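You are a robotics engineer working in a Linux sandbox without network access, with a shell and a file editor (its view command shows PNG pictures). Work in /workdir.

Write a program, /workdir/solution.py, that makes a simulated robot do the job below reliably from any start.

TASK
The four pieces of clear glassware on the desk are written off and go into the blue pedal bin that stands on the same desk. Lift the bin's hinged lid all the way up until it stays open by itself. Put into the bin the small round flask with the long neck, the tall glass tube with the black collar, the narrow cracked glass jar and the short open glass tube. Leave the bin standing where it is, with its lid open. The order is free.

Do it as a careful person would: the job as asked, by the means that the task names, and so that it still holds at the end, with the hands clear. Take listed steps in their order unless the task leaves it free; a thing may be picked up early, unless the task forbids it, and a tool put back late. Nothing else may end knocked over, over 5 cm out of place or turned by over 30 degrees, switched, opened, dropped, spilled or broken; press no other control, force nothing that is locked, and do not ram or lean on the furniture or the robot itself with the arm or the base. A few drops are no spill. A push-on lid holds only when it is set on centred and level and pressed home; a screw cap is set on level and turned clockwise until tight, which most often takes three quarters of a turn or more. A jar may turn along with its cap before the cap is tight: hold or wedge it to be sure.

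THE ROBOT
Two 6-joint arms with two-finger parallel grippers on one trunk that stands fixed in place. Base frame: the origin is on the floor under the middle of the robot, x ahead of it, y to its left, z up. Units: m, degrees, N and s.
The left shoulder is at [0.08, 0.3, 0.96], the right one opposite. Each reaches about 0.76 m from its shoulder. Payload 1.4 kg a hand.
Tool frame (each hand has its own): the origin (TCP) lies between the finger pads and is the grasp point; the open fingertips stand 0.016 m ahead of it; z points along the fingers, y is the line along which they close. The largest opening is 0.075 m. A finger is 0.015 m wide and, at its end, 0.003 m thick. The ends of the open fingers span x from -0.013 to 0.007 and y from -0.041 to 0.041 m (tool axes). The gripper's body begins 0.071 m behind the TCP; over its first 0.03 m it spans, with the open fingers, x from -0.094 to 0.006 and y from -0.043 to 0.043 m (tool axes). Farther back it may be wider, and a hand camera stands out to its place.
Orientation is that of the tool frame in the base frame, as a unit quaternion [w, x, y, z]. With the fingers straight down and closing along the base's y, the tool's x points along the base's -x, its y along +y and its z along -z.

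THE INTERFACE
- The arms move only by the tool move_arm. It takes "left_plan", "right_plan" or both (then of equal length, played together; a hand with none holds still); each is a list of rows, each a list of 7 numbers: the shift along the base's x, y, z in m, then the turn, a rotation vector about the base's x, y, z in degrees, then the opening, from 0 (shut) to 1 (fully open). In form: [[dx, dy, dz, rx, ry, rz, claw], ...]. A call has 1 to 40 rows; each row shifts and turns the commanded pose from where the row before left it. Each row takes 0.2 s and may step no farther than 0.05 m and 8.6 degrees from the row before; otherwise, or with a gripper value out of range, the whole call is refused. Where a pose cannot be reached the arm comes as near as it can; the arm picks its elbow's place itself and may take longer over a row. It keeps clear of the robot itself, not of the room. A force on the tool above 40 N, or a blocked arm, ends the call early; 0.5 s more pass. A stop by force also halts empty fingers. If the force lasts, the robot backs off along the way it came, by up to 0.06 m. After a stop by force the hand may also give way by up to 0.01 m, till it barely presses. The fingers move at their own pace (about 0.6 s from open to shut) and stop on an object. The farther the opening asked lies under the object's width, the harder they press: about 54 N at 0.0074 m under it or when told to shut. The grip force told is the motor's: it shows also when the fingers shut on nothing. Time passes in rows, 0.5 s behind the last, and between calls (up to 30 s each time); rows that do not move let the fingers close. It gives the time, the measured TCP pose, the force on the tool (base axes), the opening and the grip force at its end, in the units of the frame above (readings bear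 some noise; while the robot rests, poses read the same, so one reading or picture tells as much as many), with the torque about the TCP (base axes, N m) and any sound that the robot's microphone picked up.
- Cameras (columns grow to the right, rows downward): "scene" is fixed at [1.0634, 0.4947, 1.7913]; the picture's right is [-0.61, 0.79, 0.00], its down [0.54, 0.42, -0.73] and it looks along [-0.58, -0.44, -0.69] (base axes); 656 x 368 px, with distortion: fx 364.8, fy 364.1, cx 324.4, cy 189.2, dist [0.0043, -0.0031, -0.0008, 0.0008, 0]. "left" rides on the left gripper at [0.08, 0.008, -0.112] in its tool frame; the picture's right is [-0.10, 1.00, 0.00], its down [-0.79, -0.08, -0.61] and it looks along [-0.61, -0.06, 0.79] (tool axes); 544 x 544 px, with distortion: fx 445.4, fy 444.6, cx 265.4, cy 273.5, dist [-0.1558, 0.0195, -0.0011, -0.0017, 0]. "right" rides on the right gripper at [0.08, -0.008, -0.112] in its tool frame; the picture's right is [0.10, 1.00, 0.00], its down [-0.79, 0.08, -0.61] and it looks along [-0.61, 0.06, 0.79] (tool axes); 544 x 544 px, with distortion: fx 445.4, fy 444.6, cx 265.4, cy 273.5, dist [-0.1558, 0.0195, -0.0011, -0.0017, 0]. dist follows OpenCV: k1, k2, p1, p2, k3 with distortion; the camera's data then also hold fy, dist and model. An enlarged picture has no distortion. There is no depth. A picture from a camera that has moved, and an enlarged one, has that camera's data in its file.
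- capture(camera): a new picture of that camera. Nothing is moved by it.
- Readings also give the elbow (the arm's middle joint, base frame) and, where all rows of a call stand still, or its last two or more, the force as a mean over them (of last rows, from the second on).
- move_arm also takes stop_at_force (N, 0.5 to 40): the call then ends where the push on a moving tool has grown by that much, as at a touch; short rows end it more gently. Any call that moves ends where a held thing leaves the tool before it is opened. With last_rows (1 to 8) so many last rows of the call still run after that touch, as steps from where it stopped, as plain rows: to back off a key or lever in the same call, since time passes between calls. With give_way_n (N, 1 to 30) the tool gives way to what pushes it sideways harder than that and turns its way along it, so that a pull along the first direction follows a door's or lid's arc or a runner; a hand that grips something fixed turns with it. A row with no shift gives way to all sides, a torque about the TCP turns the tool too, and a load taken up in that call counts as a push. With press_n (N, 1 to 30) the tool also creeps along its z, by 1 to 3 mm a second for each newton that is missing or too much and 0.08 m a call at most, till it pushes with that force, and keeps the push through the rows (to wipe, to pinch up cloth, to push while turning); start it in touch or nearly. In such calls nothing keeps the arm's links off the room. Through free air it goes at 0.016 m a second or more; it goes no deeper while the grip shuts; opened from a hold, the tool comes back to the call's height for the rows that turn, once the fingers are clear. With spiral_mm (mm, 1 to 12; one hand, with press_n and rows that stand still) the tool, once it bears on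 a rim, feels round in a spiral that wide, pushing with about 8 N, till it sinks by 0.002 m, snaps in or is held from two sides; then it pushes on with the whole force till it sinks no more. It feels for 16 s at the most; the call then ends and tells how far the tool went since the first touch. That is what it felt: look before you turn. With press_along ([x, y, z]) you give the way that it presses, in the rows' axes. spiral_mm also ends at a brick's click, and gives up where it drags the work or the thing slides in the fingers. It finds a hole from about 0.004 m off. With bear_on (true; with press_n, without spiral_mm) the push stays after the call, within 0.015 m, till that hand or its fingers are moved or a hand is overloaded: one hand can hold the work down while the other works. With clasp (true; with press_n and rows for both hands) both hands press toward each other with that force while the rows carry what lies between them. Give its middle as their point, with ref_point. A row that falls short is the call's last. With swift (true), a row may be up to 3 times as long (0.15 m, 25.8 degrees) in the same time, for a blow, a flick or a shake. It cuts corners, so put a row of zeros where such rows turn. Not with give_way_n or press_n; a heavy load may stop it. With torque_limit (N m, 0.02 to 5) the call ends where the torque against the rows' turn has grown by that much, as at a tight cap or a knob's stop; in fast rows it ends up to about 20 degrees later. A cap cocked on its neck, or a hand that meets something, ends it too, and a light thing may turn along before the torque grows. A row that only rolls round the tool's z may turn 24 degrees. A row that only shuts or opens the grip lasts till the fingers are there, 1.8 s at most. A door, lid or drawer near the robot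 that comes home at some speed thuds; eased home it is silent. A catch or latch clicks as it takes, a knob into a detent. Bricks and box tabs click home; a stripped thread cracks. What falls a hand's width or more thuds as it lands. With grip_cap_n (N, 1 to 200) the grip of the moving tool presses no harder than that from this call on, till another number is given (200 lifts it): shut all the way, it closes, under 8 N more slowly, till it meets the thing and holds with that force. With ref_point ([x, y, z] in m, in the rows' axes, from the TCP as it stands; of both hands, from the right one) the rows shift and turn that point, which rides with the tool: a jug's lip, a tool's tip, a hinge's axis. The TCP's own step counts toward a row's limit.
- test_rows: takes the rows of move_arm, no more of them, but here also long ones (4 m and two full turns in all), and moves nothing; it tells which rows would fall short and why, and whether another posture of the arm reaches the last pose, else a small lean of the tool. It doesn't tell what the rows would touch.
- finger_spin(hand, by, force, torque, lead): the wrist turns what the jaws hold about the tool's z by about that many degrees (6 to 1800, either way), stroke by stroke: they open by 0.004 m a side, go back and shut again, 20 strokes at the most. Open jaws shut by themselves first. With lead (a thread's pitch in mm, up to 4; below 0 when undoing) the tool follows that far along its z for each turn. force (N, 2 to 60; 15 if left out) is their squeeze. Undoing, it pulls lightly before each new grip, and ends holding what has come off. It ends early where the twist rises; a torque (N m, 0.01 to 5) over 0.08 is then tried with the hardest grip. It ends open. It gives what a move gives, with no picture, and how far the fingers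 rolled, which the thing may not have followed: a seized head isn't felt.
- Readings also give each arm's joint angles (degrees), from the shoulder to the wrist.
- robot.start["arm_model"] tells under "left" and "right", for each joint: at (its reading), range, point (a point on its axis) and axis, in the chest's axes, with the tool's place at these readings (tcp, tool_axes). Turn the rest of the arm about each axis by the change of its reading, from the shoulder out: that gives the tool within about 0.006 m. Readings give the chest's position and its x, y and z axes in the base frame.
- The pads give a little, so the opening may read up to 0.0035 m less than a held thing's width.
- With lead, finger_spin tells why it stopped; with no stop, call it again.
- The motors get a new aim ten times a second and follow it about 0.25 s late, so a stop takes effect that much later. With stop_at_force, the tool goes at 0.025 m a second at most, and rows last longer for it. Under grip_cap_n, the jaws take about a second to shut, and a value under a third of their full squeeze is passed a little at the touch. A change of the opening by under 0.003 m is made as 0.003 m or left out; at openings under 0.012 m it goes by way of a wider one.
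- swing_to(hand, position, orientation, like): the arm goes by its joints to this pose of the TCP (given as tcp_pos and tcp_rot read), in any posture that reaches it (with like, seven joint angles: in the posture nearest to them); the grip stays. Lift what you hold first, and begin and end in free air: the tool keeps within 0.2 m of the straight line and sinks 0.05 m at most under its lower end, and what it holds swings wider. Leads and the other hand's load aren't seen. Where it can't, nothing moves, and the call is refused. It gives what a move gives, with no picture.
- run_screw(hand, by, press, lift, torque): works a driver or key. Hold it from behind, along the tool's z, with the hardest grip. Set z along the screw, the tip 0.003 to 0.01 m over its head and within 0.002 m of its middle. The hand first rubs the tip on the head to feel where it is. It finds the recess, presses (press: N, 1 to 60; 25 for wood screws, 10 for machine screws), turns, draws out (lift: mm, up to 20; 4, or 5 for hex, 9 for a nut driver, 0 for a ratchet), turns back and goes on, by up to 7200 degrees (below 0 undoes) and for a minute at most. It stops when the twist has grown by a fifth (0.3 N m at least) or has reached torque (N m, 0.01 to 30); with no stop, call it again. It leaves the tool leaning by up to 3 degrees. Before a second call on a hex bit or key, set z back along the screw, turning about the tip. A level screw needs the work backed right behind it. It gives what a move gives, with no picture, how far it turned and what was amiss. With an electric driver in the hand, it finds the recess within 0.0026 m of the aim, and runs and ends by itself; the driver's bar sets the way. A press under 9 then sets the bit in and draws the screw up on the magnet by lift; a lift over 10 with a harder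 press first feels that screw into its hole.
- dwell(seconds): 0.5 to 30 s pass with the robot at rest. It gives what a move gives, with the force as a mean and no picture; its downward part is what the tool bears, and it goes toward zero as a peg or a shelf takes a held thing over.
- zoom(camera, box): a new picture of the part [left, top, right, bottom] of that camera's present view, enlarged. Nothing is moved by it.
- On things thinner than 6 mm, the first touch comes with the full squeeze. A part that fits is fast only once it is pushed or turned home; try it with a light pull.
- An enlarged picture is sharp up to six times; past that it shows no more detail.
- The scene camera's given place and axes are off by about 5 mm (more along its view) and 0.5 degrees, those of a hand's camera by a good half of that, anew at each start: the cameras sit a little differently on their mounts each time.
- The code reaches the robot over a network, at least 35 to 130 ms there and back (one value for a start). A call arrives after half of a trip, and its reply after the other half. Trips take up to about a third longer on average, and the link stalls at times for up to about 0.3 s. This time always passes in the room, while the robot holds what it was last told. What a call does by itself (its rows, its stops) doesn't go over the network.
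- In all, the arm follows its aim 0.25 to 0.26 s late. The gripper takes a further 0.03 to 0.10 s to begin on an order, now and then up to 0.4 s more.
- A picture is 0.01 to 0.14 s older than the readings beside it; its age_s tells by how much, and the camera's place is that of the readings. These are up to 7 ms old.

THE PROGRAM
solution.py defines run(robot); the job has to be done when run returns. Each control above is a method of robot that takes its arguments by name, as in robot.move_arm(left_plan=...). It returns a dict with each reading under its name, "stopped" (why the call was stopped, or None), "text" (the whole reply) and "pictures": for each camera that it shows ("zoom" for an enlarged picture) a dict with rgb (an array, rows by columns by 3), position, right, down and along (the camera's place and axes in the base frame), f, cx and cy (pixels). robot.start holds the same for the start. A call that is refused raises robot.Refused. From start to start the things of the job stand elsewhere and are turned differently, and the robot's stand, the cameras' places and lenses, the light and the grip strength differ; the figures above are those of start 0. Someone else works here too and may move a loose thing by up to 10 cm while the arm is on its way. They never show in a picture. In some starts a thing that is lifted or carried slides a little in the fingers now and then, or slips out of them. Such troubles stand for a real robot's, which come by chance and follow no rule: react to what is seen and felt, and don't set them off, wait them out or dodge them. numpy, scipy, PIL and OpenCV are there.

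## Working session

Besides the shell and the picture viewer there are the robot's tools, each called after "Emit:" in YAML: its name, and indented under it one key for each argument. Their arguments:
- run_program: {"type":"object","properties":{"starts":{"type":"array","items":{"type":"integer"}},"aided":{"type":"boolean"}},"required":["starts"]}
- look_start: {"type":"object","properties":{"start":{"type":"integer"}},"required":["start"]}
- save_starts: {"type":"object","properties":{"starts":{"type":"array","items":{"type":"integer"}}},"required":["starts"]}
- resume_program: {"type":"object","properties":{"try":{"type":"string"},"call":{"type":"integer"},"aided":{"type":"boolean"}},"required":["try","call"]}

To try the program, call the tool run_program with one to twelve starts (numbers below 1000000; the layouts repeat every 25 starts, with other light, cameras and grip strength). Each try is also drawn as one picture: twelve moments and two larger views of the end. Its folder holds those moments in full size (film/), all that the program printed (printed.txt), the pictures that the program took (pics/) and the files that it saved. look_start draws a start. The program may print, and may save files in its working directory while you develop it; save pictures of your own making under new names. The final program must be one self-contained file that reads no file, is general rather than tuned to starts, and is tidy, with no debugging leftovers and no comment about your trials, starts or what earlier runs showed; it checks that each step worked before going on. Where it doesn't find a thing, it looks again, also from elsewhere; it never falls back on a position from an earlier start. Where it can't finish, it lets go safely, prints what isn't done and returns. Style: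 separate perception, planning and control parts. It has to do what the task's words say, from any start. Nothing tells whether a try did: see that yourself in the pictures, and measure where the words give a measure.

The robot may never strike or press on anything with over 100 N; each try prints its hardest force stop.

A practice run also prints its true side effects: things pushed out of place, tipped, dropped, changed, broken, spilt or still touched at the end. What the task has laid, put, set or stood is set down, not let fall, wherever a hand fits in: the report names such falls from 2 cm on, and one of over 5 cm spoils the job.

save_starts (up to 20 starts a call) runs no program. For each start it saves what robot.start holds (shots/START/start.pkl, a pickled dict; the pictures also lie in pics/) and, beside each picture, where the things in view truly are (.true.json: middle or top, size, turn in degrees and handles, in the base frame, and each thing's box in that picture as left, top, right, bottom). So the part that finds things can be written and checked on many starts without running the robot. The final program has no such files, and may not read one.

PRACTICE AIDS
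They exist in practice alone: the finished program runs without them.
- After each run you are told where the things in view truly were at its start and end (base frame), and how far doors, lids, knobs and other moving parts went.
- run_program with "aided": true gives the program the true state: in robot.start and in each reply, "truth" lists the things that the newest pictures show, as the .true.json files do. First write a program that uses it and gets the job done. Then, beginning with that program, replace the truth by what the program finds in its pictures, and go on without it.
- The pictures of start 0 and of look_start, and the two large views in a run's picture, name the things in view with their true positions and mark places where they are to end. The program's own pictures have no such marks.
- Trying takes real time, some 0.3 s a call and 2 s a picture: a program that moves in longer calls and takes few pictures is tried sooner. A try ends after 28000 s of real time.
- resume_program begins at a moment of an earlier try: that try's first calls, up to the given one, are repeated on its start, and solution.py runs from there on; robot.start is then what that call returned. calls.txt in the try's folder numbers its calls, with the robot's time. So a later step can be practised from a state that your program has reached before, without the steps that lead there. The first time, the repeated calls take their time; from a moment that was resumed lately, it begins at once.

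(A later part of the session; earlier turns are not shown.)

```bash
cd /workdir; for s in 29 28; do echo == $s; grep -v "fit#\|slide err\|watch" runs/025_start$s/printed.txt | cut -c1-210; done
```

```text
== 29
   found [('ta', 1.38), ('cr', 1.21), ('sh', 1.16), ('sh', 1.11), ('fl', 0.93), ('sh', 0.83)] missing []
   bin l blue True [ 0.2  0.1  0.1  0.2 -0.4 -1.5] [589, 48, 730]
   bin l blue True [-0.   0.2  0.1  0.3 -1.1 -1.8] [591, 51, 730]
   bin l blue True [-0.   0.2 -0.1  0.4 -0.8 -1.7] [590, 51, 730]
   bin r blue True [ 0.   0.1  0.1  0.1  0.4 -3.9] [589, 50, 730]
   bin r blue True [ 0.5  0.1  0.2  0.1  1.1 -3.6] [589, 49, 730]
   bin r blue True [ 0.7  0.2 -0.1  0.3  1.3 -3.7] [589, 48, 729]
LID right call 22 T 51
   shut 0.0 34.9
ROUTE short tube left 36.0 0.007 None call 36 T 97
   bin l shade True [-0.3  0.2  0.   0.3 -0.8 -1.8] [589, 49, 729]
   bin l shade True [-0.4  0.2  0.   0.3 -0.7 -1.7] [589, 49, 729]
   peek#1 []
   shut 0.0328 29.3
   load open 32.8 over 4 slant 38
   load open 32.8 over 4 slant 37
   STOP stopped in row 13 (left hand): the force on the tool passed its limit at 40 N (the reading call 57
Trouble: the left arm stopped: stopped in row 13 (left hand): the force on the tool passed its limit at 40 N (the readings are from after the stop); the commanded pose is now the measured one
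   load open 32.8 over 3 slant 37
   LOW short h 30 plan 29 miss [1, 1, 1] gap [43 63 62] [4, 5, 5] site [27, -50] q [-26.  65.  29.  54.  25.  49.] F [8.4, -3.4, 2.8] err [-4, -5, -1] tilt 11 call 72
   bin l shade True [-0.5  0.3  0.1  0.4 -0.7 -1.7] [589, 49, 729]
   peek#10 [('sh', [27, -45, -1], 0, [-3, -1, -2])]
ROUTE cracked jar left 36.0 0.007 None call 81 T 207
   shut 0.034 29.2
   load open 34.0 over 13 slant 36
   load open 33.8 over 11 slant 37
   LOW crack h 211 plan 24 miss [-8, -6, 14] gap [43 44 22] [0, 12, 12] site [86, -12] q [-25.  49.  27.  52. -21. -44.] F [-10.2, 3.7, 1.3] err [-2, -3, -3] tilt 27 call 101
Trouble: the cracked jar has stopped 212 mm from where it was to stand
   load open 33.8 over 12 slant 37
   LOW crack h 212 plan 25 miss [-9, -6, 26] gap [43 44 22] [-1, 13, 14] site [86, -12] q [-25.  50.  23.  54. -21. -43.] F [-1.2, 1.8, 7.7] err [-2, -4, -2] tilt 27 call 107
Trouble: the cracked jar has stopped 212 mm from where it was to stand
   STOP stopped in row 33 (left hand): the arm was blocked; the commanded pose is now the measured call 109
Trouble: the left arm stopped: stopped in row 33 (left hand): the arm was blocked; the commanded pose is now the measured one
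   STOP stopped in row 12 (left hand): the arm was blocked; the commanded pose is now the measured call 110
Trouble: the left arm stopped: stopped in row 12 (left hand): the arm was blocked; the commanded pose is now the measured one
   load open 33.8 over 10 slant 37
   LOW crack h 211 plan 24 miss [-6, -3, 16] gap [43 44 22] [1, 8, 11] site [91, -10] q [-25.  62.   1.  65. -21. -45.] F [-1.6, 0.7, 3.9] err [0, -3, -3] tilt 27 call 116
Trouble: the cracked jar has stopped 212 mm from where it was to stand
   OUT OF REACH call 117
   load open 33.8 over 12 slant 37
   OUT OF REACH call 121
   LOW crack h 214 plan 25 miss [-8, -3, 27] gap [43 44 22] [0, 11, 12] site [88, -6] q [-25.  61.   1.  65. -21. -43.] F [-1.4, 1.4, 4.8] err [-3, -5, -3] tilt 27 call 123
Trouble: the cracked jar has stopped 214 mm from where it was to stand
   STOP stopped in row 32 (left hand): the arm was blocked; the commanded pose is now the measured call 125
Trouble: the left arm stopped: stopped in row 32 (left hand): the arm was blocked; the commanded pose is now the measured one
   OUT OF REACH call 126
Trouble: the left arm did not arrive
   OUT OF REACH call 127
Trouble: the left arm did not arrive
   load open 33.8 over 12 slant 37
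   LOW crack h 218 plan 25 miss [-8, -9, 31] gap [43 44 45] [0, 8, 14] site [90, -11] q [-26.  50.  25.  53. -23. -43.] F [-2.9, 2.2, 3.5] err [-2, -4, -1] tilt 28 call 133
Trouble: the cracked jar has stopped 219 mm from where it was to stand
   OUT OF REACH call 135
Trouble: the left arm did not arrive
   load open 33.8 over 11 slant 37
   LOW crack h 22 plan 25 miss [-1, -2, -3] gap [43 63 62] [4, 4, 5] site [61, 15] q [-25.  63.  33.  50. -24. -45.] F [-6.4, 3.8, 1.0] err [-3, -2, -3] tilt 9 call 149
   bin l shade True [-0.5  0.2  0.1  0.4 -0.7 -1.7] [589, 49, 729]
   peek#48 [('sh', [26, -44, -1], 1, [-3, -1, -3]), ('cr', [62, 17, 0], 2, [-19, 5, -4])]
ROUTE flask left 60.0 0.007 None call 158 T 438
   shut 0.0135 25.9
   load open 13.5 over 6 slant 60
   load open 13.5 over 5 slant 60
   LOW flask h 2 plan 6 miss [3, -2, 11] gap [45 44 63] [2, 4, 5] site [24, 60] q [-28.  63.  33.  54. -48. -51.] F [8.7, -6.1, 6.0] err [-3, -2, -3] tilt 5 call 188
   bin l shade True [-0.4  0.3  0.1  0.4 -0.7 -1.8] [589, 49, 729]
   peek#56 [('sh', [26, -44, -1], 1, [-3, -1, -3]), ('cr', [62, 17, 1], 4, [-16, 4, -3]), ('fl', [16, 67, -1], 0, [0, 1, -2])]
ROUTE tall tube with the collar right 48.0 0.032 [ 0.489 -0.201  0.729] call 198 T 536
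   shut 0.03 27.4
   load open 30.0 over 30 slant 50
   load open 30.0 over 31 slant 50
   LOW tall  h 0 plan 3 miss [2, 0, 3] F [-0.1, 0.2, 3.3] err [1, -1, -1] tilt 1 call 218
ROUTE tall tube with the collar left 48.0 0.032 None call 224 T 581
   shut 0.0307 27.9
   load open 30.7 over 34 slant 48
   load open 30.7 over 34 slant 46
   LOW tall  h 16 plan 15 miss [3, -1, 5] gap [23 63 62] [7, 8, 8] site [-21, -79] q [-24.  65.  28.  55.  38.  42.] F [2.8, -1.5, 0.2] err [-2, -3, 0] tilt 3 call 252
   bin l shade False [-0.4  0.3  0.1  0.4 -0.7 -1.8] [589, 49, 729]
   peek#71 [('sh', [26, -43, -1], 1, [-3, 0, -2]), ('cr', [62, 18, 2], 5, [-16, 4, -3]), ('fl', [15, 66, 0], 0, [-1, 0, -1]), ('ta', [-23, -72, 0], 0, [-2, 1, -2])]
The flask is in the bin, let go from 3 mm.
The tall tube with the collar is in the bin, let go from 17 mm.
The cracked jar is in the bin, let go from 22 mm.
The short tube is in the bin, let go from 30 mm.
The lid stands open.
calls 263 {'move_arm': 1084, 'capture': 95, 'zoom': 10} T 668 cpu 196 t 1388
== 28
   found [('ta', 1.34), ('cr', 1.15), ('cr', 1.15), ('sh', 0.82), ('cr', 0.8), ('sh', 0.79)] missing []
   bin l blue True [ 0.5  0.5  0.6  1.6 -1.6  0. ] [589, 6, 730]
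   bin l blue True [ 0.6  0.3  0.4  2.3 -1.8  0.1] [586, 7, 730]
   bin l blue False [ 0.6  0.3  0.4  2.3 -1.8  0.1] [586, 7, 730]
   bin l blue True [ 0.5  0.4  0.4  2.4 -1.7  0.1] [585, 8, 730]
   bin r blue True [ 0.6 -0.4 -0.4 -0.4 -2.   0.4] [588, 10, 730]
   bin r blue True [ 0.7 -0.1 -0.1 -1.2 -1.8  0.4] [589, 12, 730]
   bin r blue True [ 0.7 -0.   0.1 -1.6 -2.2  0.3] [590, 14, 731]
LID right call 24 T 56
   shut 0.0 33.7
ROUTE short tube left 60.0 0.032 [0.56  0.364 0.731] call 38 T 101
   shut 0.033 29.7
   load open 33.0 over 31 slant 62
   load open 33.0 over 32 slant 63
   LOW short h 0 plan 4 miss [3, 1, 4] F [-3.0, -0.2, 4.4] err [-15, 16, -1] tilt 1 call 60
ROUTE short tube left 36.0 0.001 None call 66 T 149
   bin l shade True [ 0.9  0.6  0.4  2.1 -1.8  0. ] [590, 14, 730]
   bin l shade False [ 0.9  0.6  0.4  2.1 -1.8  0. ] [590, 14, 730]
   peek#10 []
   shut 0.0325 26.5
   load open 32.5 over -4 slant 38
   load open 32.5 over -5 slant 39
   LOW short h 40 plan 32 miss [4, -2, 19] gap [63 23 62] [6, 8, 9] site [33, -68] q [-28.  67.  25.  49.  26.  43.] F [0.4, -0.5, 2.4] err [5, 8, -1] tilt 13 call 101
   bin l shade True [ 0.8  0.8  0.6  2.3 -1.8 -0. ] [590, 14, 730]
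   peek#18 [('sh', [15, -48, -1], 1, [3, 17, -2])]
ROUTE cracked jar left 48.0 0.007 None call 111 T 251
   shut 0.0348 28.2
   load open 34.8 over 8 slant 49
   load open 34.8 over 7 slant 52
   LOW crack h 32 plan 30 miss [1, 0, 5] gap [63 43 64] [4, 6, 7] site [46, 12] q [-29.  64.  30.  48. -29. -45.] F [10.7, -5.9, 3.1] err [-2, 13, -4] tilt 11 call 137
   bin l shade True [ 0.9  0.5  0.5  2.5 -1.8 -0.1] [590, 14, 730]
   peek#26 [('sh', [15, -48, -1], 1, [3, 17, -2]), ('cr', [48, 18, 1], 0, [0, 18, 0])]
ROUTE flask right 48.0 0.007 None call 147 T 335
   bin r shade True [ 0.5  0.1  0.3 -2.1 -2.1  0.3] [590, 13, 730]
   bin r shade False [ 0.5  0.1  0.3 -2.1 -2.1  0.3] [590, 13, 730]
   peek#28 [('sh', [17, -46, 2], 0, [4, 17, 1]), ('cr', [51, 20, 1], 0, [2, 18, 0])]
   shut 0.015 30.3
   load open 15.0 over 5 slant 49
   load open 15.0 over 6 slant 49
   LOW flask h 13 plan 12 miss [2, -1, 1] gap [43 45 63] [6, 9, 10] site [9, 68] q [ 30.  69.  20.  49. -31. -35.] F [-2.8, -1.6, -0.7] err [0, 15, -5] tilt 5 call 178
   bin r shade True [ 0.1  0.6  0.6 -2.  -2.1  0.3] [590, 13, 730]
   peek#35 [('sh', [14, -54, 4], 0, [1, 10, 3]), ('cr', [48, 11, 3], 0, [-2, 9, 2]), ('fl', [3, 55, 1], 0, [-1, 7, 0])]
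ROUTE tall tube with the collar right 48.0 0.007 None call 187 T 436
   shut 0.031 29.7
   load open 31.0 over 3 slant 52
   load open 31.0 over 5 slant 53
   LOW tall  h 14 plan 14 miss [0, 0, 0] gap [23 54 64] [10, 10, 11] site [73, -40] q [32. 63. 31. 39. 36. 32.] F [-0.9, 0.4, -0.2] err [1, 8, -8] tilt 4 call 220
   bin r shade True [ 0.2  0.5  0.6 -1.9 -2.1  0.4] [590, 13, 730]
   peek#46 [('sh', [14, -54, 5], 0, [1, 10, 4]), ('cr', [47, 10, 4], 0, [-2, 8, 4]), ('fl', [3, 55, 1], 0, [-1, 6, 0]), ('ta', [77, -38, 3], 0, [-1, 11, 1])]
The flask is in the bin, let go from 13 mm.
The tall tube with the collar is in the bin, let go from 14 mm.
The cracked jar is in the bin, let go from 32 mm.
The short tube is in the bin, let go from 40 mm.
The lid stands open.
calls 229 {'move_arm': 784, 'capture': 79, 'zoom': 12} T 524 cpu 147 t 1027
```

View /workdir/runs/025_start28/film.png

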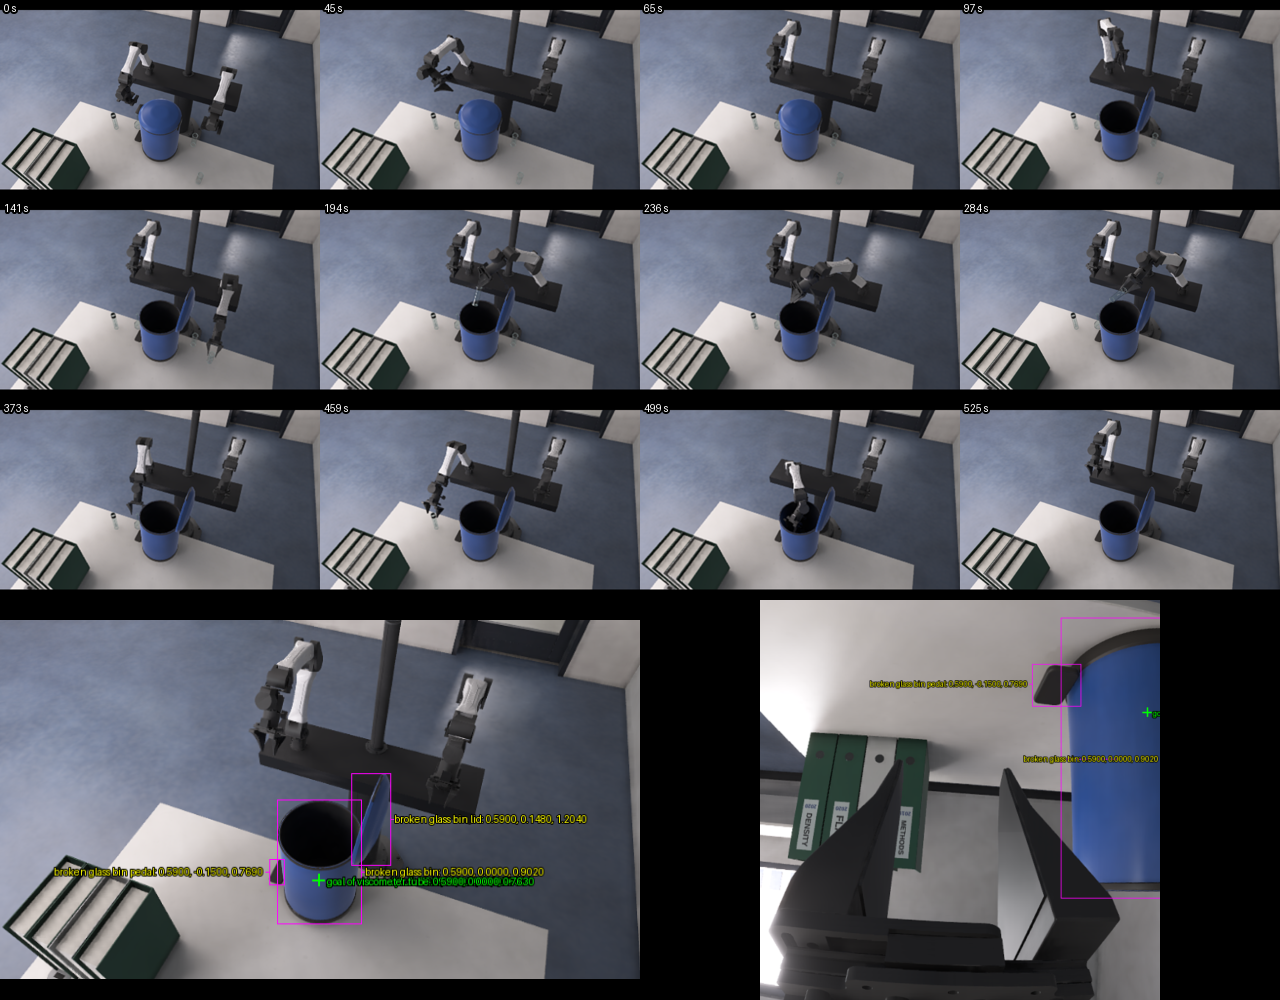

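```bash
cd /workdir && wc -l dev/p*.py solution.py && cat dev/p0.py && cat dev/p2.py
```

```text
   189 dev/p0.py
   502 dev/p1.py
   147 dev/p1b.py
   756 dev/p2.py
   163 dev/p3.py
   338 dev/p4.py
  2170 solution.py
  4265 total
"""Open the pedal bin's lid and put the four pieces of glassware into the bin.

The file has four parts: shared models, perception, planning and control.
Lengths are in metres and angles in degrees, in the robot's base frame.
"""
from collections import namedtuple
from contextlib import suppress
from dataclasses import dataclass, field, replace
from itertools import permutations

import cv2
import numpy as np
from scipy.spatial.transform import Rotation, Slerp

# ----------------------------------------------------------------------------
# Shared models
# ----------------------------------------------------------------------------

HANDS = ("left", "right")
UP = np.array([0.0, 0.0, 1.0])
DESK_Z = 0.73
MAX_OPENING = 0.075

# The bin in its own frame: origin under its middle, hinge towards +y.
BIN_RADIUS = 0.125
BODY_RADIUS = 0.1215
PLINTH_TOP = 0.025
BAND_FOOT = 0.337
MOUTH_RADIUS = 0.114
BIN_HEIGHT = 0.345
BIN_FLOOR = 0.023
HINGE = np.array([0.0, 0.125, 0.349])
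LID_RADIUS = 0.126
LID_RINGS = ((0.126, 0.0), (0.124, 0.008), (0.10, 0.02), (0.06, 0.028))     # radius, height
LID_STOP = 94.0
TAB_END = 0.273             # from the hinge to the free edge of the lid's tab

RNG = np.random.default_rng(0)


class Failed(Exception):
    """A step did not work; the message says which."""


class Slipped(Failed):
    """A piece has left the fingers."""

    def __init__(self, piece):
        super().__init__(f"the {piece.kind.name} has slipped out")
        self.piece = piece


@dataclass(frozen=True)
class Kind:
    """A piece of glassware as a solid of revolution."""
    name: str
    profile: tuple          # (height, radius) from the foot to the mouth
    collar: tuple = ()      # heights between which it is black
    mark: float = None      # height of a thin dark line round it

    @property
    def length(self):
        return self.profile[-1][0]

    @property
    def rims(self):
        """Height and radius of the thick rings at the foot and the mouth."""
        return (0.002, self.radius(0.0) - 0.0014), (self.length - 0.001, self.radius(self.length) - 0.0009)

    def radius(self, height):
        return np.interp(height, *zip(*self.profile))

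    def slope(self, height):
        return (self.radius(height + 0.002) - self.radius(height - 0.002)) / 0.004


FLASK = Kind("flask", ((0.0, 0.019), (0.012, 0.029), (0.038, 0.0305), (0.0745, 0.0076), (0.16, 0.0076)),
             mark=0.1153)
TALL_TUBE = Kind("tall tube with the collar", ((0.0, 0.0155), (0.17, 0.0155)), collar=(0.14, 0.165))
JAR = Kind("cracked jar", ((0.0, 0.0174), (0.125, 0.0174)))
SHORT_TUBE = Kind("short tube", ((0.0, 0.0174), (0.11, 0.0174)))
KINDS = (FLASK, TALL_TUBE, JAR, SHORT_TUBE)


@dataclass(frozen=True, eq=False)
class Piece:
    kind: Kind
    foot: np.ndarray
    axis: np.ndarray = field(default_factory=UP.copy)

    def at(self, height):
        return self.foot + np.multiply.outer(height, self.axis)

    @property
    def middle(self):
        return self.at(self.kind.length / 2)

    @property
    def mouth(self):
        return self.at(self.kind.length)

    @property
    def upright(self):
        return self.axis[2] > 0.7

    def moved(self, shift, turn=np.eye(3)):
        return replace(self, foot=turn @ self.foot + shift, axis=turn @ self.axis)

    def spheres(self):
        """Centres and radii of balls that fill the piece."""
        ends = self.kind.radius([0.0, self.kind.length]) / 2
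        heights = np.linspace(ends[0], self.kind.length - ends[1], 9)
        return self.at(heights), self.kind.radius(heights) + 0.001


@dataclass(frozen=True, eq=False)
class Bin:
    foot: np.ndarray
    heading: float = 0.0
    lid: float = 0.0
    contents: tuple = ()    # the pieces in it

    @property
    def floor(self):
        return self.foot + BIN_FLOOR * UP

    def covers(self, points):
        return norm((points - self.foot)[..., :2]) < MOUTH_RADIUS

    def to_base(self, local):
        return self.foot + apply(turn_about(2, self.heading), local)

    def to_local(self, points):
        return (points - self.foot) @ turn_about(2, self.heading)


def lid_to_bin(points, angle):
    """Lid frame (origin on the hinge, as the bin's when shut) to bin frame."""
    return HINGE + apply(turn_about(0, -np.asarray(angle)), points)


def norm(vectors):
    return np.sqrt(np.einsum("...i,...i", vectors, vectors))


def unit(vectors):
    return vectors / np.maximum(norm(vectors), 1e-9)[..., None]


def apply(turns, vectors):
    return np.einsum("...ij,...j->...i", turns, vectors)


def stack(*parts):
    return np.stack(np.broadcast_arrays(*parts), axis=-1)


def turn_about(axis, angle):
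    """Rotation matrices about the coordinate axis 0, 1 or 2."""
    angle = np.radians(angle)
    i, j = (axis + 1) % 3, (axis + 2) % 3
    turns = np.zeros(np.shape(angle) + (3, 3))
    turns[..., axis, axis] = 1.0
    turns[..., i, i] = turns[..., j, j] = np.cos(angle)
    turns[..., j, i] = np.sin(angle)
    turns[..., i, j] = -np.sin(angle)
    return turns


def minimise(cost, mean, spread, size=160, rounds=14, first=None):
    """Evolution strategy for a cost that takes a batch of parameter rows."""
    mean = np.array(mean, float)
    covariance = np.diag(np.square(spread).astype(float))
    weights = np.log(size // 6 + 0.5) - np.log(np.arange(1, size // 6 + 1))
    weights /= weights.sum()
    best, lowest = mean, np.inf
    for count in [first or size] + [size] * (rounds - 1):
        root = np.linalg.cholesky(covariance + 1e-14 * np.eye(len(mean)))
        trials = mean + RNG.standard_normal((count, len(mean))) @ root.T
        trials[0] = best
        costs = np.concatenate([cost(trials[i:i + 400]) for i in range(0, count, 400)])
        order = np.argsort(costs)[:len(weights)]
        best, lowest = trials[order[0]], costs[order[0]]
        mean = weights @ trials[order]
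        offsets = trials[order] - mean
        covariance = 0.35 * covariance + 0.85 * (offsets.T * weights) @ offsets
    return best, lowest


# ----------------------------------------------------------------------------
# Planning: kinematics and collision model
# ----------------------------------------------------------------------------

UPPER_ARM, FOREARM, WRIST_LINK = 0.264, 0.2523, 0.074
SHOULDER_OFFSET = 0.02
ELBOW_BEND = 13.8
WRIST_TO_TCP = np.array([0.044, 0.0, 0.1663])
FINGERTIP = np.array([-0.002, 0.0, 0.008])
# Working ranges, kept inside the joints' ends and away from singular postures.
JOINT_LOW = np.array([-85.0, -60.0, 23.0, -84.0, -75.0, -115.0])
JOINT_HIGH = np.array([85.0, 100.0, 160.0, 84.0, 75.0, 115.0])
PARKED = np.array([0.0, -28.0, 118.0, 55.0, 0.0, 0.0])

# Balls (x, y, z, radius) along the edges of each part, in that part's frame.
# A finger's y counts from its pad.
FINGER_BALLS = np.array(
    [(0.001, -0.001, 0.011, 0.005), (-0.006, -0.001, 0.010, 0.005),
     (0.001, 0.001, -0.008, 0.005), (-0.018, 0.001, -0.011, 0.005),
     (0.001, 0.006, -0.027, 0.005), (-0.036, 0.007, -0.031, 0.005),
     (0.000, 0.014, -0.046, 0.006), (-0.058, 0.014, -0.049, 0.006)]
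    + [(x, 0.021, -0.064, 0.006) for x in (0.0, -0.029, -0.059, -0.088)])
PALM_BALLS = np.array(
    [(x, y, -0.086, 0.012) for x in (-0.004, -0.031, -0.057, -0.084) for y in (-0.033, 0.033)]
    + [(-0.004, 0.0, -0.086, 0.012), (-0.084, 0.0, -0.086, 0.012), (-0.082, 0.0, -0.112, 0.014)]
    + [(-0.044, 0.0, z, 0.03) for z in (-0.115, -0.135, -0.155, -0.175)]
    + [(x, 0.0, -0.124 + x / 14, 0.008) for x in (0.005, 0.025, 0.045, 0.063)]
    + [(0.085, 0.0, -0.118, 0.017)])
WRIST_BALLS = np.array([(0, 0, 0, 0.034), (0, 0, 0.02, 0.026), (0, 0, 0.04, 0.025),
                        (-0.062, 0, 0.074, 0.038)])
FOREARM_BALLS = np.array([(-0.05 * (1 - z / FOREARM), 0, z, min(0.038, 0.082 - z / 5))
                          for z in (0.04, 0.09, 0.13, 0.16, 0.185, 0.205, 0.22, 0.235)]
                         + [(0, 0, 0, 0.045)])
TIP_BALLS = 8               # the first balls of a hand: the ends of both fingers
CAMERA_BALL = 2 * len(FINGER_BALLS) + len(PALM_BALLS) - 1


def other_hand(hand):
    return HANDS[1 - HANDS.index(hand)]


def arm_base(hand):
    return np.array([0.06, 0.3 if hand == "left" else -0.3, 0.96])


def attitude(yaw, pitch, roll=0.0):
    """Tool axes: fingers towards `yaw`, `pitch` below level, rolled about themselves."""
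    return turn_about(2, yaw) @ turn_about(1, 90.0 + np.asarray(pitch)) @ turn_about(2, roll)


def bearing(hand, point):
    offset = point - arm_base(hand)
    return np.degrees(np.arctan2(offset[..., 1], offset[..., 0]))


def link_frames(hand, q):
    """Origins and axes of the upper arm, forearm, wrist link and tool."""
    swing = turn_about(2, q[..., 0])
    upper = swing @ turn_about(1, q[..., 1])
    fore = swing @ turn_about(1, q[..., 1] + q[..., 2] - ELBOW_BEND)
    link = swing @ turn_about(1, q[..., 1] + q[..., 2] + q[..., 3])
    tool = link @ turn_about(0, q[..., 4]) @ turn_about(2, q[..., 5])
    shoulder = arm_base(hand) + SHOULDER_OFFSET * swing[..., 0]
    elbow = shoulder + UPPER_ARM * upper[..., 2]
    wrist = elbow + FOREARM * fore[..., 2]
    tcp = wrist + WRIST_LINK * link[..., 2] + tool @ WRIST_TO_TCP
    return (shoulder, upper), (elbow, fore), (wrist, link), (tcp, tool)


def tool_pose(hand, q):
    return link_frames(hand, q)[-1]


def joints_for(hand, tcp, axes):
    """Joint angles for tool poses; a pose too far away gives an elbow beyond its range."""
    centre = tcp - axes @ WRIST_TO_TCP - arm_base(hand)
    swing = np.degrees(np.arctan2(centre[..., 1], centre[..., 0]))
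    rest = turn_about(2, -swing) @ axes
    lean = np.arctan2(rest[..., 0, 2], rest[..., 2, 2]) % (2 * np.pi)
    side = np.arcsin(np.clip(-rest[..., 1, 2], -1, 1))
    roll = np.arctan2(rest[..., 1, 0], rest[..., 1, 1])
    out = np.hypot(centre[..., 0], centre[..., 1]) - SHOULDER_OFFSET - WRIST_LINK * np.sin(lean)
    up = centre[..., 2] - WRIST_LINK * np.cos(lean)
    cosine = (out ** 2 + up ** 2 - UPPER_ARM ** 2 - FOREARM ** 2) / (2 * UPPER_ARM * FOREARM)
    bend = np.arccos(np.clip(cosine, -1, 1)) - np.maximum(cosine - 1, 0)
    shoulder = np.arctan2(out, up) - np.arctan2(FOREARM * np.sin(bend),
                                                UPPER_ARM + FOREARM * np.cos(bend))
    elbow = bend + np.radians(ELBOW_BEND)
    return stack(swing, *np.degrees(np.broadcast_arrays(
        shoulder, elbow, lean - shoulder - elbow, side, roll)))


def overreach(q, spare=0.0):
    """Degrees by which postures lie outside the working ranges less `spare`."""
    return np.maximum(np.maximum(JOINT_LOW + spare - q, q - JOINT_HIGH + spare), 0).sum(-1)


@dataclass(frozen=True, eq=False)
class Body:
    """An arm with its finger opening and the piece that it holds (in the tool frame)."""
    hand: str
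    opening: float = MAX_OPENING
    load: Piece = None

    def tool_balls(self):
        fingers = np.repeat(FINGER_BALLS, 2, axis=0)
        fingers[:, 1] = (fingers[:, 1] + self.opening / 2) * np.resize([1, -1], len(fingers))
        parts = [fingers, PALM_BALLS]
        if self.load is not None:
            parts.append(np.column_stack(self.load.spheres()))
        return np.vstack(parts)

    def balls(self, q):
        """Centres (..., n, 3) and radii (n) of the balls that cover it; the tool's come first."""
        _, elbow, wrist, tool = link_frames(self.hand, q)
        groups = (tool, self.tool_balls()), (wrist, WRIST_BALLS), (elbow, FOREARM_BALLS)
        centres = [origin[..., None, :] + balls[:, :3] @ np.swapaxes(axes, -1, -2)
                   for (origin, axes), balls in groups]
        return np.concatenate(centres, -2), np.concatenate([b[:, 3] for _, b in groups])


def corner_gap(*excesses):
    """Signed distance to a convex solid, from the distances beyond each of its faces."""
    outside = np.sqrt(sum(np.maximum(e, 0) ** 2 for e in excesses))
    return outside + np.minimum(np.maximum.reduce(np.broadcast_arrays(*excesses)), 0)


def box_gap(points, low, high):
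    return corner_gap(*(np.maximum(low[i] - points[..., i], points[..., i] - high[i])
                        for i in range(3)))


def rod_gap(points, start, end, radius):
    line = end - start
    offset = points - start
    share = np.clip(np.einsum("...i,...i", offset, line) / norm(line) ** 2, 0, 1)
    return norm(offset - share[..., None] * line) - radius


def piece_gap(points, piece):
    offset = points - piece.foot
    height = offset @ piece.axis
    out = np.sqrt(np.maximum(norm(offset) ** 2 - height ** 2, 0))
    length = piece.kind.length
    gap = corner_gap(out - piece.kind.radius(length), np.abs(height - length / 2) - length / 2)
    belly, radius = max(piece.kind.profile, key=lambda ring: ring[1])
    return np.minimum(gap, np.hypot(out, height - belly) - radius - 0.002) if belly else gap


def bin_gap(points, bin_):
    """Distance to the bin's wall, hinge and pedal."""
    local = bin_.to_local(points)
    out = np.hypot(local[..., 0], local[..., 1])
    wall = corner_gap(np.maximum(out - BIN_RADIUS, MOUTH_RADIUS - out), local[..., 2] - BIN_HEIGHT)
    hinge = box_gap(local, (-0.045, 0.112, 0.31), (0.045, 0.135, 0.365))
    pedal = box_gap(local, (-0.043, -0.178, 0.0), (0.043, -0.12, 0.048))
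    return np.minimum(wall, np.minimum(hinge, pedal))


def lid_gap(points, bin_, angle):
    """Distance to the lid with its tab; `angle` broadcasts against the points."""
    x, y, z = np.moveaxis(bin_.to_local(points) - HINGE, -1, 0)
    sine, cosine = np.sin(np.radians(angle)), np.cos(np.radians(angle))
    along, above = z * sine - y * cosine, z * cosine + y * sine
    out = np.hypot(x, along - LID_RADIUS)
    disc = corner_gap(out - LID_RADIUS, np.abs(above - 0.006) - 0.009)
    dome = corner_gap(out - 0.1, np.abs(above - 0.018) - 0.018)
    tab = corner_gap(np.abs(x) - 0.04, np.abs(along - TAB_END + 0.02) - 0.02,
                     np.abs(above - 0.003) - 0.005)
    return np.minimum(disc, np.minimum(dome, tab))


@dataclass(frozen=True, eq=False)
class World:
    """What an arm has to keep clear of."""
    bin: Bin
    pieces: tuple
    idle_arm: tuple         # (start, end, radius) rods
    unseen: float = 0.0     # height of what may stand anywhere on the desk

    @property
    def desk(self):
        return self.bin.foot[2]

    def without(self, kind):
        return replace(self, pieces=tuple(p for p in self.pieces if p.kind is not kind))

    def desk_gap(self, points):
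        return corner_gap(0.42 - points[..., 0], points[..., 2] - self.desk - self.unseen)

    def fixed_gap(self, points):
        """Distance to the robot's trunk, its idle arm and the bounds of the workplace."""
        x, y, z = np.moveaxis(points, -1, 0)
        sides = [0.0] + [piece.middle[1] for piece in self.pieces]
        gaps = [corner_gap(x - 0.14, z - 0.895), np.hypot(x, y) - 0.035, 0.89 - x,
                max(0.5, max(sides) + 0.25) - y, y - min(-0.7, min(sides) - 0.25)]
< truncated lines 395-639 >
...load.axis).T
    return middle - axes @ load.middle, axes


def held(piece, tcp, axes):
    """The piece in the frame of a tool at this pose."""
    return piece.moved(-axes.T @ tcp, axes.T)


@dataclass(frozen=True, eq=False)
class Grasp:
    hand: str
    hold: Hold
    axes: np.ndarray
    cost: float

    def pose(self, piece, back=0.0):
        """The tool's pose for the piece as last seen, drawn `back` along the fingers."""
        load = self.hold.load(piece.kind)
        axes = Rotation.from_rotvec(np.cross(self.axes @ load.axis, piece.axis)).as_matrix() @ self.axes
        return piece.middle - axes @ load.middle - back * axes[:, 2], axes


def best_approach(world, hand, piece, load):
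    """Axes and cost of the best tool pose round a piece that sits as `load`; None if there is none."""
    others, body = world.without(piece.kind), Body(hand)
    tcp, axes = grasp_pose(load, piece.middle, piece.axis, np.arange(0, 360, 4))
    way = [tcp - share * STAND_OFF * axes[..., 2] for share in (0.0, 0.5, 1.0)] + [tcp + LIFT * UP]
    q = joints_for(hand, np.stack(way, 1), axes[:, None])
    reached = overreach(q, 3).max(1) == 0
    if not reached.any():
        return None
    q, axes = q[reached], axes[reached]
    centres, radii = body.balls(q)
    desk = others.desk_gap(centres) - radii + 0.005
    desk[..., :2 * len(FINGER_BALLS)] += 0.01
    rest = np.minimum(others.things_gap(centres), lid_gap(centres, world.bin, world.bin.lid)) - radii
    own = (piece_gap(centres, piece) - radii)[..., 2 * len(FINGER_BALLS):]
    gaps = np.minimum(np.minimum(desk, rest).min((1, 2)), own.min((1, 2)) + 0.015)
    costs = lack(gaps, 0.04) + overreach(q, 14).max(1) ** 2 / 40 + np.square(q[:, 0, 4:] / 70).sum(1)
    best = costs.argmin()
    return (axes[best], costs[best]) if gaps[best] > 0.012 else None


def plan_grasp(world, hand, piece, hold):
    """The best way to take a piece off the desk in this hold; None if there is none."""
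    approach = best_approach(world, hand, piece, hold.load(piece.kind))
    return approach and Grasp(hand, hold, *approach)


def plan_placing(world, body, spot):
    """The tool pose that stands the load on this spot; None if there is none."""
    approach = best_approach(world, body.hand, spot, body.load)
    return approach and (spot.middle - approach[0] @ body.load.middle, approach[0])


def refine_path(residuals, knots, stiffness, between=4):
    """Damped Gauss-Newton for a smooth joint path whose postures each have their own residuals."""
    count = len(knots)
    marks = np.linspace(0, count - 1, between * (count - 1) + 1)
    blend = np.maximum(1 - np.abs(marks[:, None] - np.arange(count)), 0)
    steps = np.kron(np.diff(np.eye(count), axis=0), np.diag(stiffness))
    smooth = steps.T @ steps

    def total(knots):
        return np.square(residuals(blend @ knots)).sum() + knots.ravel() @ smooth @ knots.ravel()

    damping, cost = 0.05, total(knots)
    for _ in range(60):
        values = residuals(blend @ knots + np.vstack([np.zeros(6), 0.01 * np.eye(6)])[:, None])
        slopes = np.einsum("mk,imr->kimr", blend, (values[1:] - values[0]) / 0.01).reshape(knots.size, -1)
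        normal, gradient = smooth + slopes @ slopes.T, slopes @ values[0].ravel() + smooth @ knots.ravel()
        for _ in range(8):
            trial = knots - np.linalg.solve(normal + damping * np.eye(knots.size), gradient).reshape(-1, 6)
            if (value := total(trial)) < cost:
                break
            damping *= 4
        else:
            break
        knots, cost, gain, damping = trial, value, cost - value, damping / 3
        if gain < 1e-4 * cost:
            break
    return blend @ knots


def released(body):
    """The arm with its fingers just far enough apart to let go of its load."""
    return replace(body, opening=min(body.opening + 0.024, 0.045))


def funnel_gaps(bin_, body, q):
    """Clearance of each ball of an arm whose tool has to keep within a funnel over the bin's mouth."""
    centres, radii = body.balls(q)
    local = bin_.to_local(centres)
    out, over = np.hypot(local[..., 0], local[..., 1]), local[..., 2] - BIN_HEIGHT
    inside, flare = MOUTH_RADIUS - out, np.maximum(over, 0)
    funnel = np.where(inside > 0, np.hypot(inside, flare), flare + FLARE * inside)
    wall = corner_gap(np.maximum(out - BIN_RADIUS, inside), over)
    pedal_lever = box_gap(local, (-0.012, -MOUTH_RADIUS, 0.0), (0.012, -0.06, BIN_FLOOR + 0.006))
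    gaps = [np.where(np.arange(len(radii)) < len(body.tool_balls()), funnel, wall),
            lid_gap(centres, bin_, bin_.lid) - 0.01, pedal_lever]
    return np.minimum.reduce(gaps + [piece_gap(centres, piece) - 0.008 for piece in bin_.contents]) - radii


def load_axis(body, q):
    return tool_pose(body.hand, q)[1] @ body.load.axis


def lowest_point(body, q):
    """The middle of the load's lower end, and the height of its lowest point."""
    tcp, axes = tool_pose(body.hand, q)
    middle, axis, kind = tcp + axes @ body.load.middle, axes @ body.load.axis, body.load.kind
    end = middle - np.sign(axis[..., 2:]) * axis * kind.length / 2
    return end, end[..., 2] - kind.radius(0.0) * np.hypot(axis[..., 0], axis[..., 1])


def beyond(value, limit, softness):
    return np.logaddexp(0, (value - limit) / softness)


def hindrances(bin_, body, q):
    """Residuals that grow as an arm nears the bin, what is in it, or its joints' ends."""
    gaps = funnel_gaps(bin_, body, q)
    squeeze = beyond(-gaps, -WANTED_GAP, 0.004) + 2 * beyond(-gaps, -LEAST_GAP, 0.0008)
    play = gaps[..., CAMERA_BALL, None] + gaps[..., :CAMERA_BALL].min(-1, keepdims=True)
    limits = np.maximum(JOINT_LOW + 1.5 - q, 0) + np.maximum(q - JOINT_HIGH + 1.5, 0)
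    stretch = beyond(-q[..., 2:3], -28.0, 4.0)
    return np.concatenate([squeeze, 4 * beyond(-play, -LEAST_PLAY, 0.0012), 3 * limits, stretch], -1)


@dataclass(frozen=True, eq=False)
class Landing:
    """The aim of a way down into the bin: its floor, or the mouth of a piece that stands there."""
    bin: Bin
    support: Piece = None

    @property
    def level(self):
        return (self.support.mouth if self.support else self.bin.floor)[2] + DROOP

    def fall(self, body, q):
        return lowest_point(body, q)[1] - self.level

    def hindrances(self, body, q):
        contents = tuple(piece for piece in self.bin.contents if piece is not self.support)
        return hindrances(replace(self.bin, contents=contents), released(body), q)

    def misses(self, body, q):
        """Residuals for letting go in these postures."""
        kind, lean = body.load.kind, load_axis(body, q)[..., :2]
        if self.support:
            misses = [(lowest_point(body, q)[0] - self.support.mouth - DROOP * UP) / 0.001, lean / 0.01]
        else:
            fall, tipping = self.fall(body, q), norm(lean) * kind.length / 2 / kind.radius(0.0)
            misses = [stack((fall + 0.006) / 0.007 + 1.5 * beyond(fall, SHORT_FALL, 0.0025), 3 * tipping ** 2)]
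        return np.concatenate([self.hindrances(body, q), *misses], -1)

    def allows(self, body, q):
        """Whether the load may be let go in this posture."""
        if self.support:
            return np.square(self.misses(body, q)).sum() < 40
        return self.fall(body, q) < LONGEST_FALL and self.hindrances(body, q).max() < 9

    def stop_level(self, planned):
        """How far down the load is taken: until it bears, where the plan ends near enough for that."""
        if self.support:
            return self.level - 0.012
        return self.level - 0.004 if planned < self.level + 0.012 else planned + 0.002

    def takes(self, fall):
        """Whether a load that has come to rest this high over the landing may be let go."""
        return abs(fall) < 0.01 if self.support else fall < LONGEST_FALL + 0.002

    def endings(self, body):
        """Costs and postures for letting go, with the wrist rolled either way; the best comes first."""
        def cost(q):
            return np.square(self.misses(body, q)).sum(-1)

        found = []
        for roll in (-50, 50):
            seed = [bearing(body.hand, self.bin.foot), 60, 37, 60, 0, roll]
            seed, _ = minimise(cost, seed, [4, 4, 6, 8, 18, 20], size=72, rounds=12, first=800)
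            q = refine_path(lambda q: self.misses(body, q), seed[None], np.zeros(6))[0]
            found.append((cost(q), q))
        return sorted(found, key=lambda pair: pair[0])

    def way_to(self, body, last):
        """A path from over the mouth to the posture `last`, and its cost.

        The hand's camera stands out most, so the postures are spaced evenly by its height.
        """
        top, share = self.bin.foot[2] + BIN_HEIGHT + 0.035, np.linspace(0, 1, 45)
        site, bottom = lowest_point(body, last)

        def camera_height(q):
            tcp, axes = tool_pose(body.hand, q)
            return (tcp + axes @ CAMERA_PLACE)[..., 2]

        def over_mouth(q):
            miss = (lowest_point(body, q)[1] - top) / 0.005
            return np.concatenate([self.hindrances(body, q), miss[..., None], (q - seed) / 25], -1)

        def residuals(q):
            end, level = lowest_point(body, q)
            plumb = np.interp(level - bottom, [0.03, 0.07, 0.13, STANDING_HEIGHT], [150, 35, 25, 0])
            spacing = np.where(share > 0, (camera_height(q) - heights) / 0.006, (level - top) / 0.003)
            return np.concatenate([self.hindrances(body, q), plumb[..., None] * (end - site)[..., :2],
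                                   spacing[..., None], 15 * (share[:, None] == 1) * (q - last)], -1)

        seed = np.array([bearing(body.hand, self.bin.foot), 25, 40, 65, 0, last[5]])
        first = refine_path(over_mouth, seed[None], np.zeros(6))[0]
        heights = np.interp(share ** 0.8, [0, 1], camera_height(np.array([first, last])))
        path = refine_path(residuals, np.linspace(first, last, 12), [0.4, 0.22, 0.16, 0.2, 0.2, 0.16])
        worst = np.square(self.hindrances(body, np.linspace(path[:-1], path[1:], 3))).sum(-1).max()
        return worst + np.square(self.misses(body, path[-1])).sum(), path

    def descent(self, body):
        return min((self.way_to(body, last) for _, last in self.endings(body)), key=lambda pair: pair[0])[1]


def landings(bin_):
    """The bin's floor, and then the wide mouths that stand open in it, from the lowest."""
    supports = [piece for piece in bin_.contents if piece.upright and piece.kind is not FLASK
                and all(other.foot[2] < piece.middle[2] for other in bin_.contents)]
    return [Landing(bin_, support) for support in [None, *sorted(supports, key=lambda piece: piece.kind.length)]]


def plan_descent(bin_, body):
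    """The first landing that the load gets to, with the path down to it."""
    for landing in landings(bin_):
        path = landing.descent(body)
        if landing.allows(body, path[-1]):
            return landing, path
    raise Failed(f"the {body.load.kind.name} would stay too high over the bin's floor")


def holds_for(piece):
    """The holds worth trying, each with a cost for how little of the piece it covers or shows."""
    ends = (False,) if piece.upright or piece.kind is FLASK else (False, True)
    slants = (36.0, 48.0, 60.0, 75.0) if piece.upright else (48.0, 60.0, 75.0)
    return {Hold(slant, overhang, by_foot): cost + (slant > 70) for slant in slants for by_foot in ends
            for overhang, cost in ((0.001, 16.0), (0.007, 4.0), (0.018, 1.5), (0.032, 0.0))}


def free_spots(world, piece):
    """Places on the piece's side of the bin where it could stand, each with a cost."""
    foot, others = world.bin.foot, world.without(piece.kind)
    side = np.sign(piece.middle[1] - foot[1])
    for x in (-0.1, -0.08, -0.055, -0.03):
        for y in np.arange(0.2, 0.36, 0.025):
            spot = Piece(piece.kind, foot + [x, side * y, 0.0])
            room = others.things_gap(spot.middle)
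            if room > 0.06:
                yield spot, lack(room, 0.1) / 4 + lack(x, -0.06) / 16


@dataclass(frozen=True, eq=False)
class Route:
    kind: Kind
    grasp: Grasp
    cost: float
    spot: Piece = None      # where the piece is first stood, to be taken anew from there


def delivering_hands(bin_):
    spans = {hand: norm((bin_.foot - arm_base(hand))[:2]) for hand in HANDS}
    return [hand for hand in HANDS if spans[hand] <= max(LONGEST_SPAN, min(spans.values()))]


def staged_routes(worlds, piece, grasps, hand, hold, cost):
    """The best route, if any, by a spot from which `hand` can take the piece in this hold."""
    spots = [(spot, extra + regrasp.cost) for spot, extra in free_spots(worlds[hand], piece)
             if (regrasp := plan_grasp(worlds[hand], hand, spot, hold))]
    for spot, extra in sorted(spots, key=lambda pair: pair[1])[:4]:
        for grasp in grasps:
            put = plan_grasp(worlds[grasp.hand], grasp.hand, spot, grasp.hold)
            if put and not grasp.hold.by_foot:
                return [Route(piece.kind, grasp, cost + extra + grasp.cost + put.cost, spot)]
    return []


def plan_route(worlds, piece, landing):
    """The cheapest route for a piece, its cost counted from that of the best conceivable one."""
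    kind, holds, endings = piece.kind, holds_for(piece), {}
    for hand in delivering_hands(landing.bin):
        for hold, hold_cost in holds.items():
            body = hold.body(hand, kind)
            cost, q = landing.endings(body)[0]
            if landing.allows(body, q):
                endings[hand, hold] = hold_cost + cost / 2
    endings = {key: cost - min(endings.values()) for key, cost in endings.items()}
    grasps = [plan_grasp(worlds[hand], hand, piece, hold) for hand in HANDS for hold in holds]
    grasps = sorted(filter(None, grasps), key=lambda grasp: grasp.cost + holds[grasp.hold])
    routes = [Route(kind, grasp, grasp.cost + endings[grasp.hand, grasp.hold])
              for grasp in grasps if (grasp.hand, grasp.hold) in endings]
    for (hand, hold), ending in sorted(endings.items(), key=lambda item: item[1]):
        if not hold.by_foot and all(ending + STAGING_COST < route.cost for route in routes):
            routes += staged_routes(worlds, piece, grasps, hand, hold, ending + STAGING_COST)
    return min(routes, key=lambda route: route.cost, default=None)


def next_route(worlds):
    """The route to take next; None if no piece can be set down in the bin.

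    The short pieces go first, to the sites where the hand gets deepest. One that would stay too
    high over the floor even there goes last, on to a piece that stands in the bin.
    """
    for landing in landings(worlds["left"].bin):
        routes = []
        for piece in sorted(worlds["left"].pieces, key=lambda piece: piece.kind.length):
            routes += filter(None, [plan_route(worlds, piece, landing)])
            if routes and routes[-1].cost < FAIR_COST:
                break
        if routes:
            return min(routes, key=lambda route: route.cost)
    return None
```

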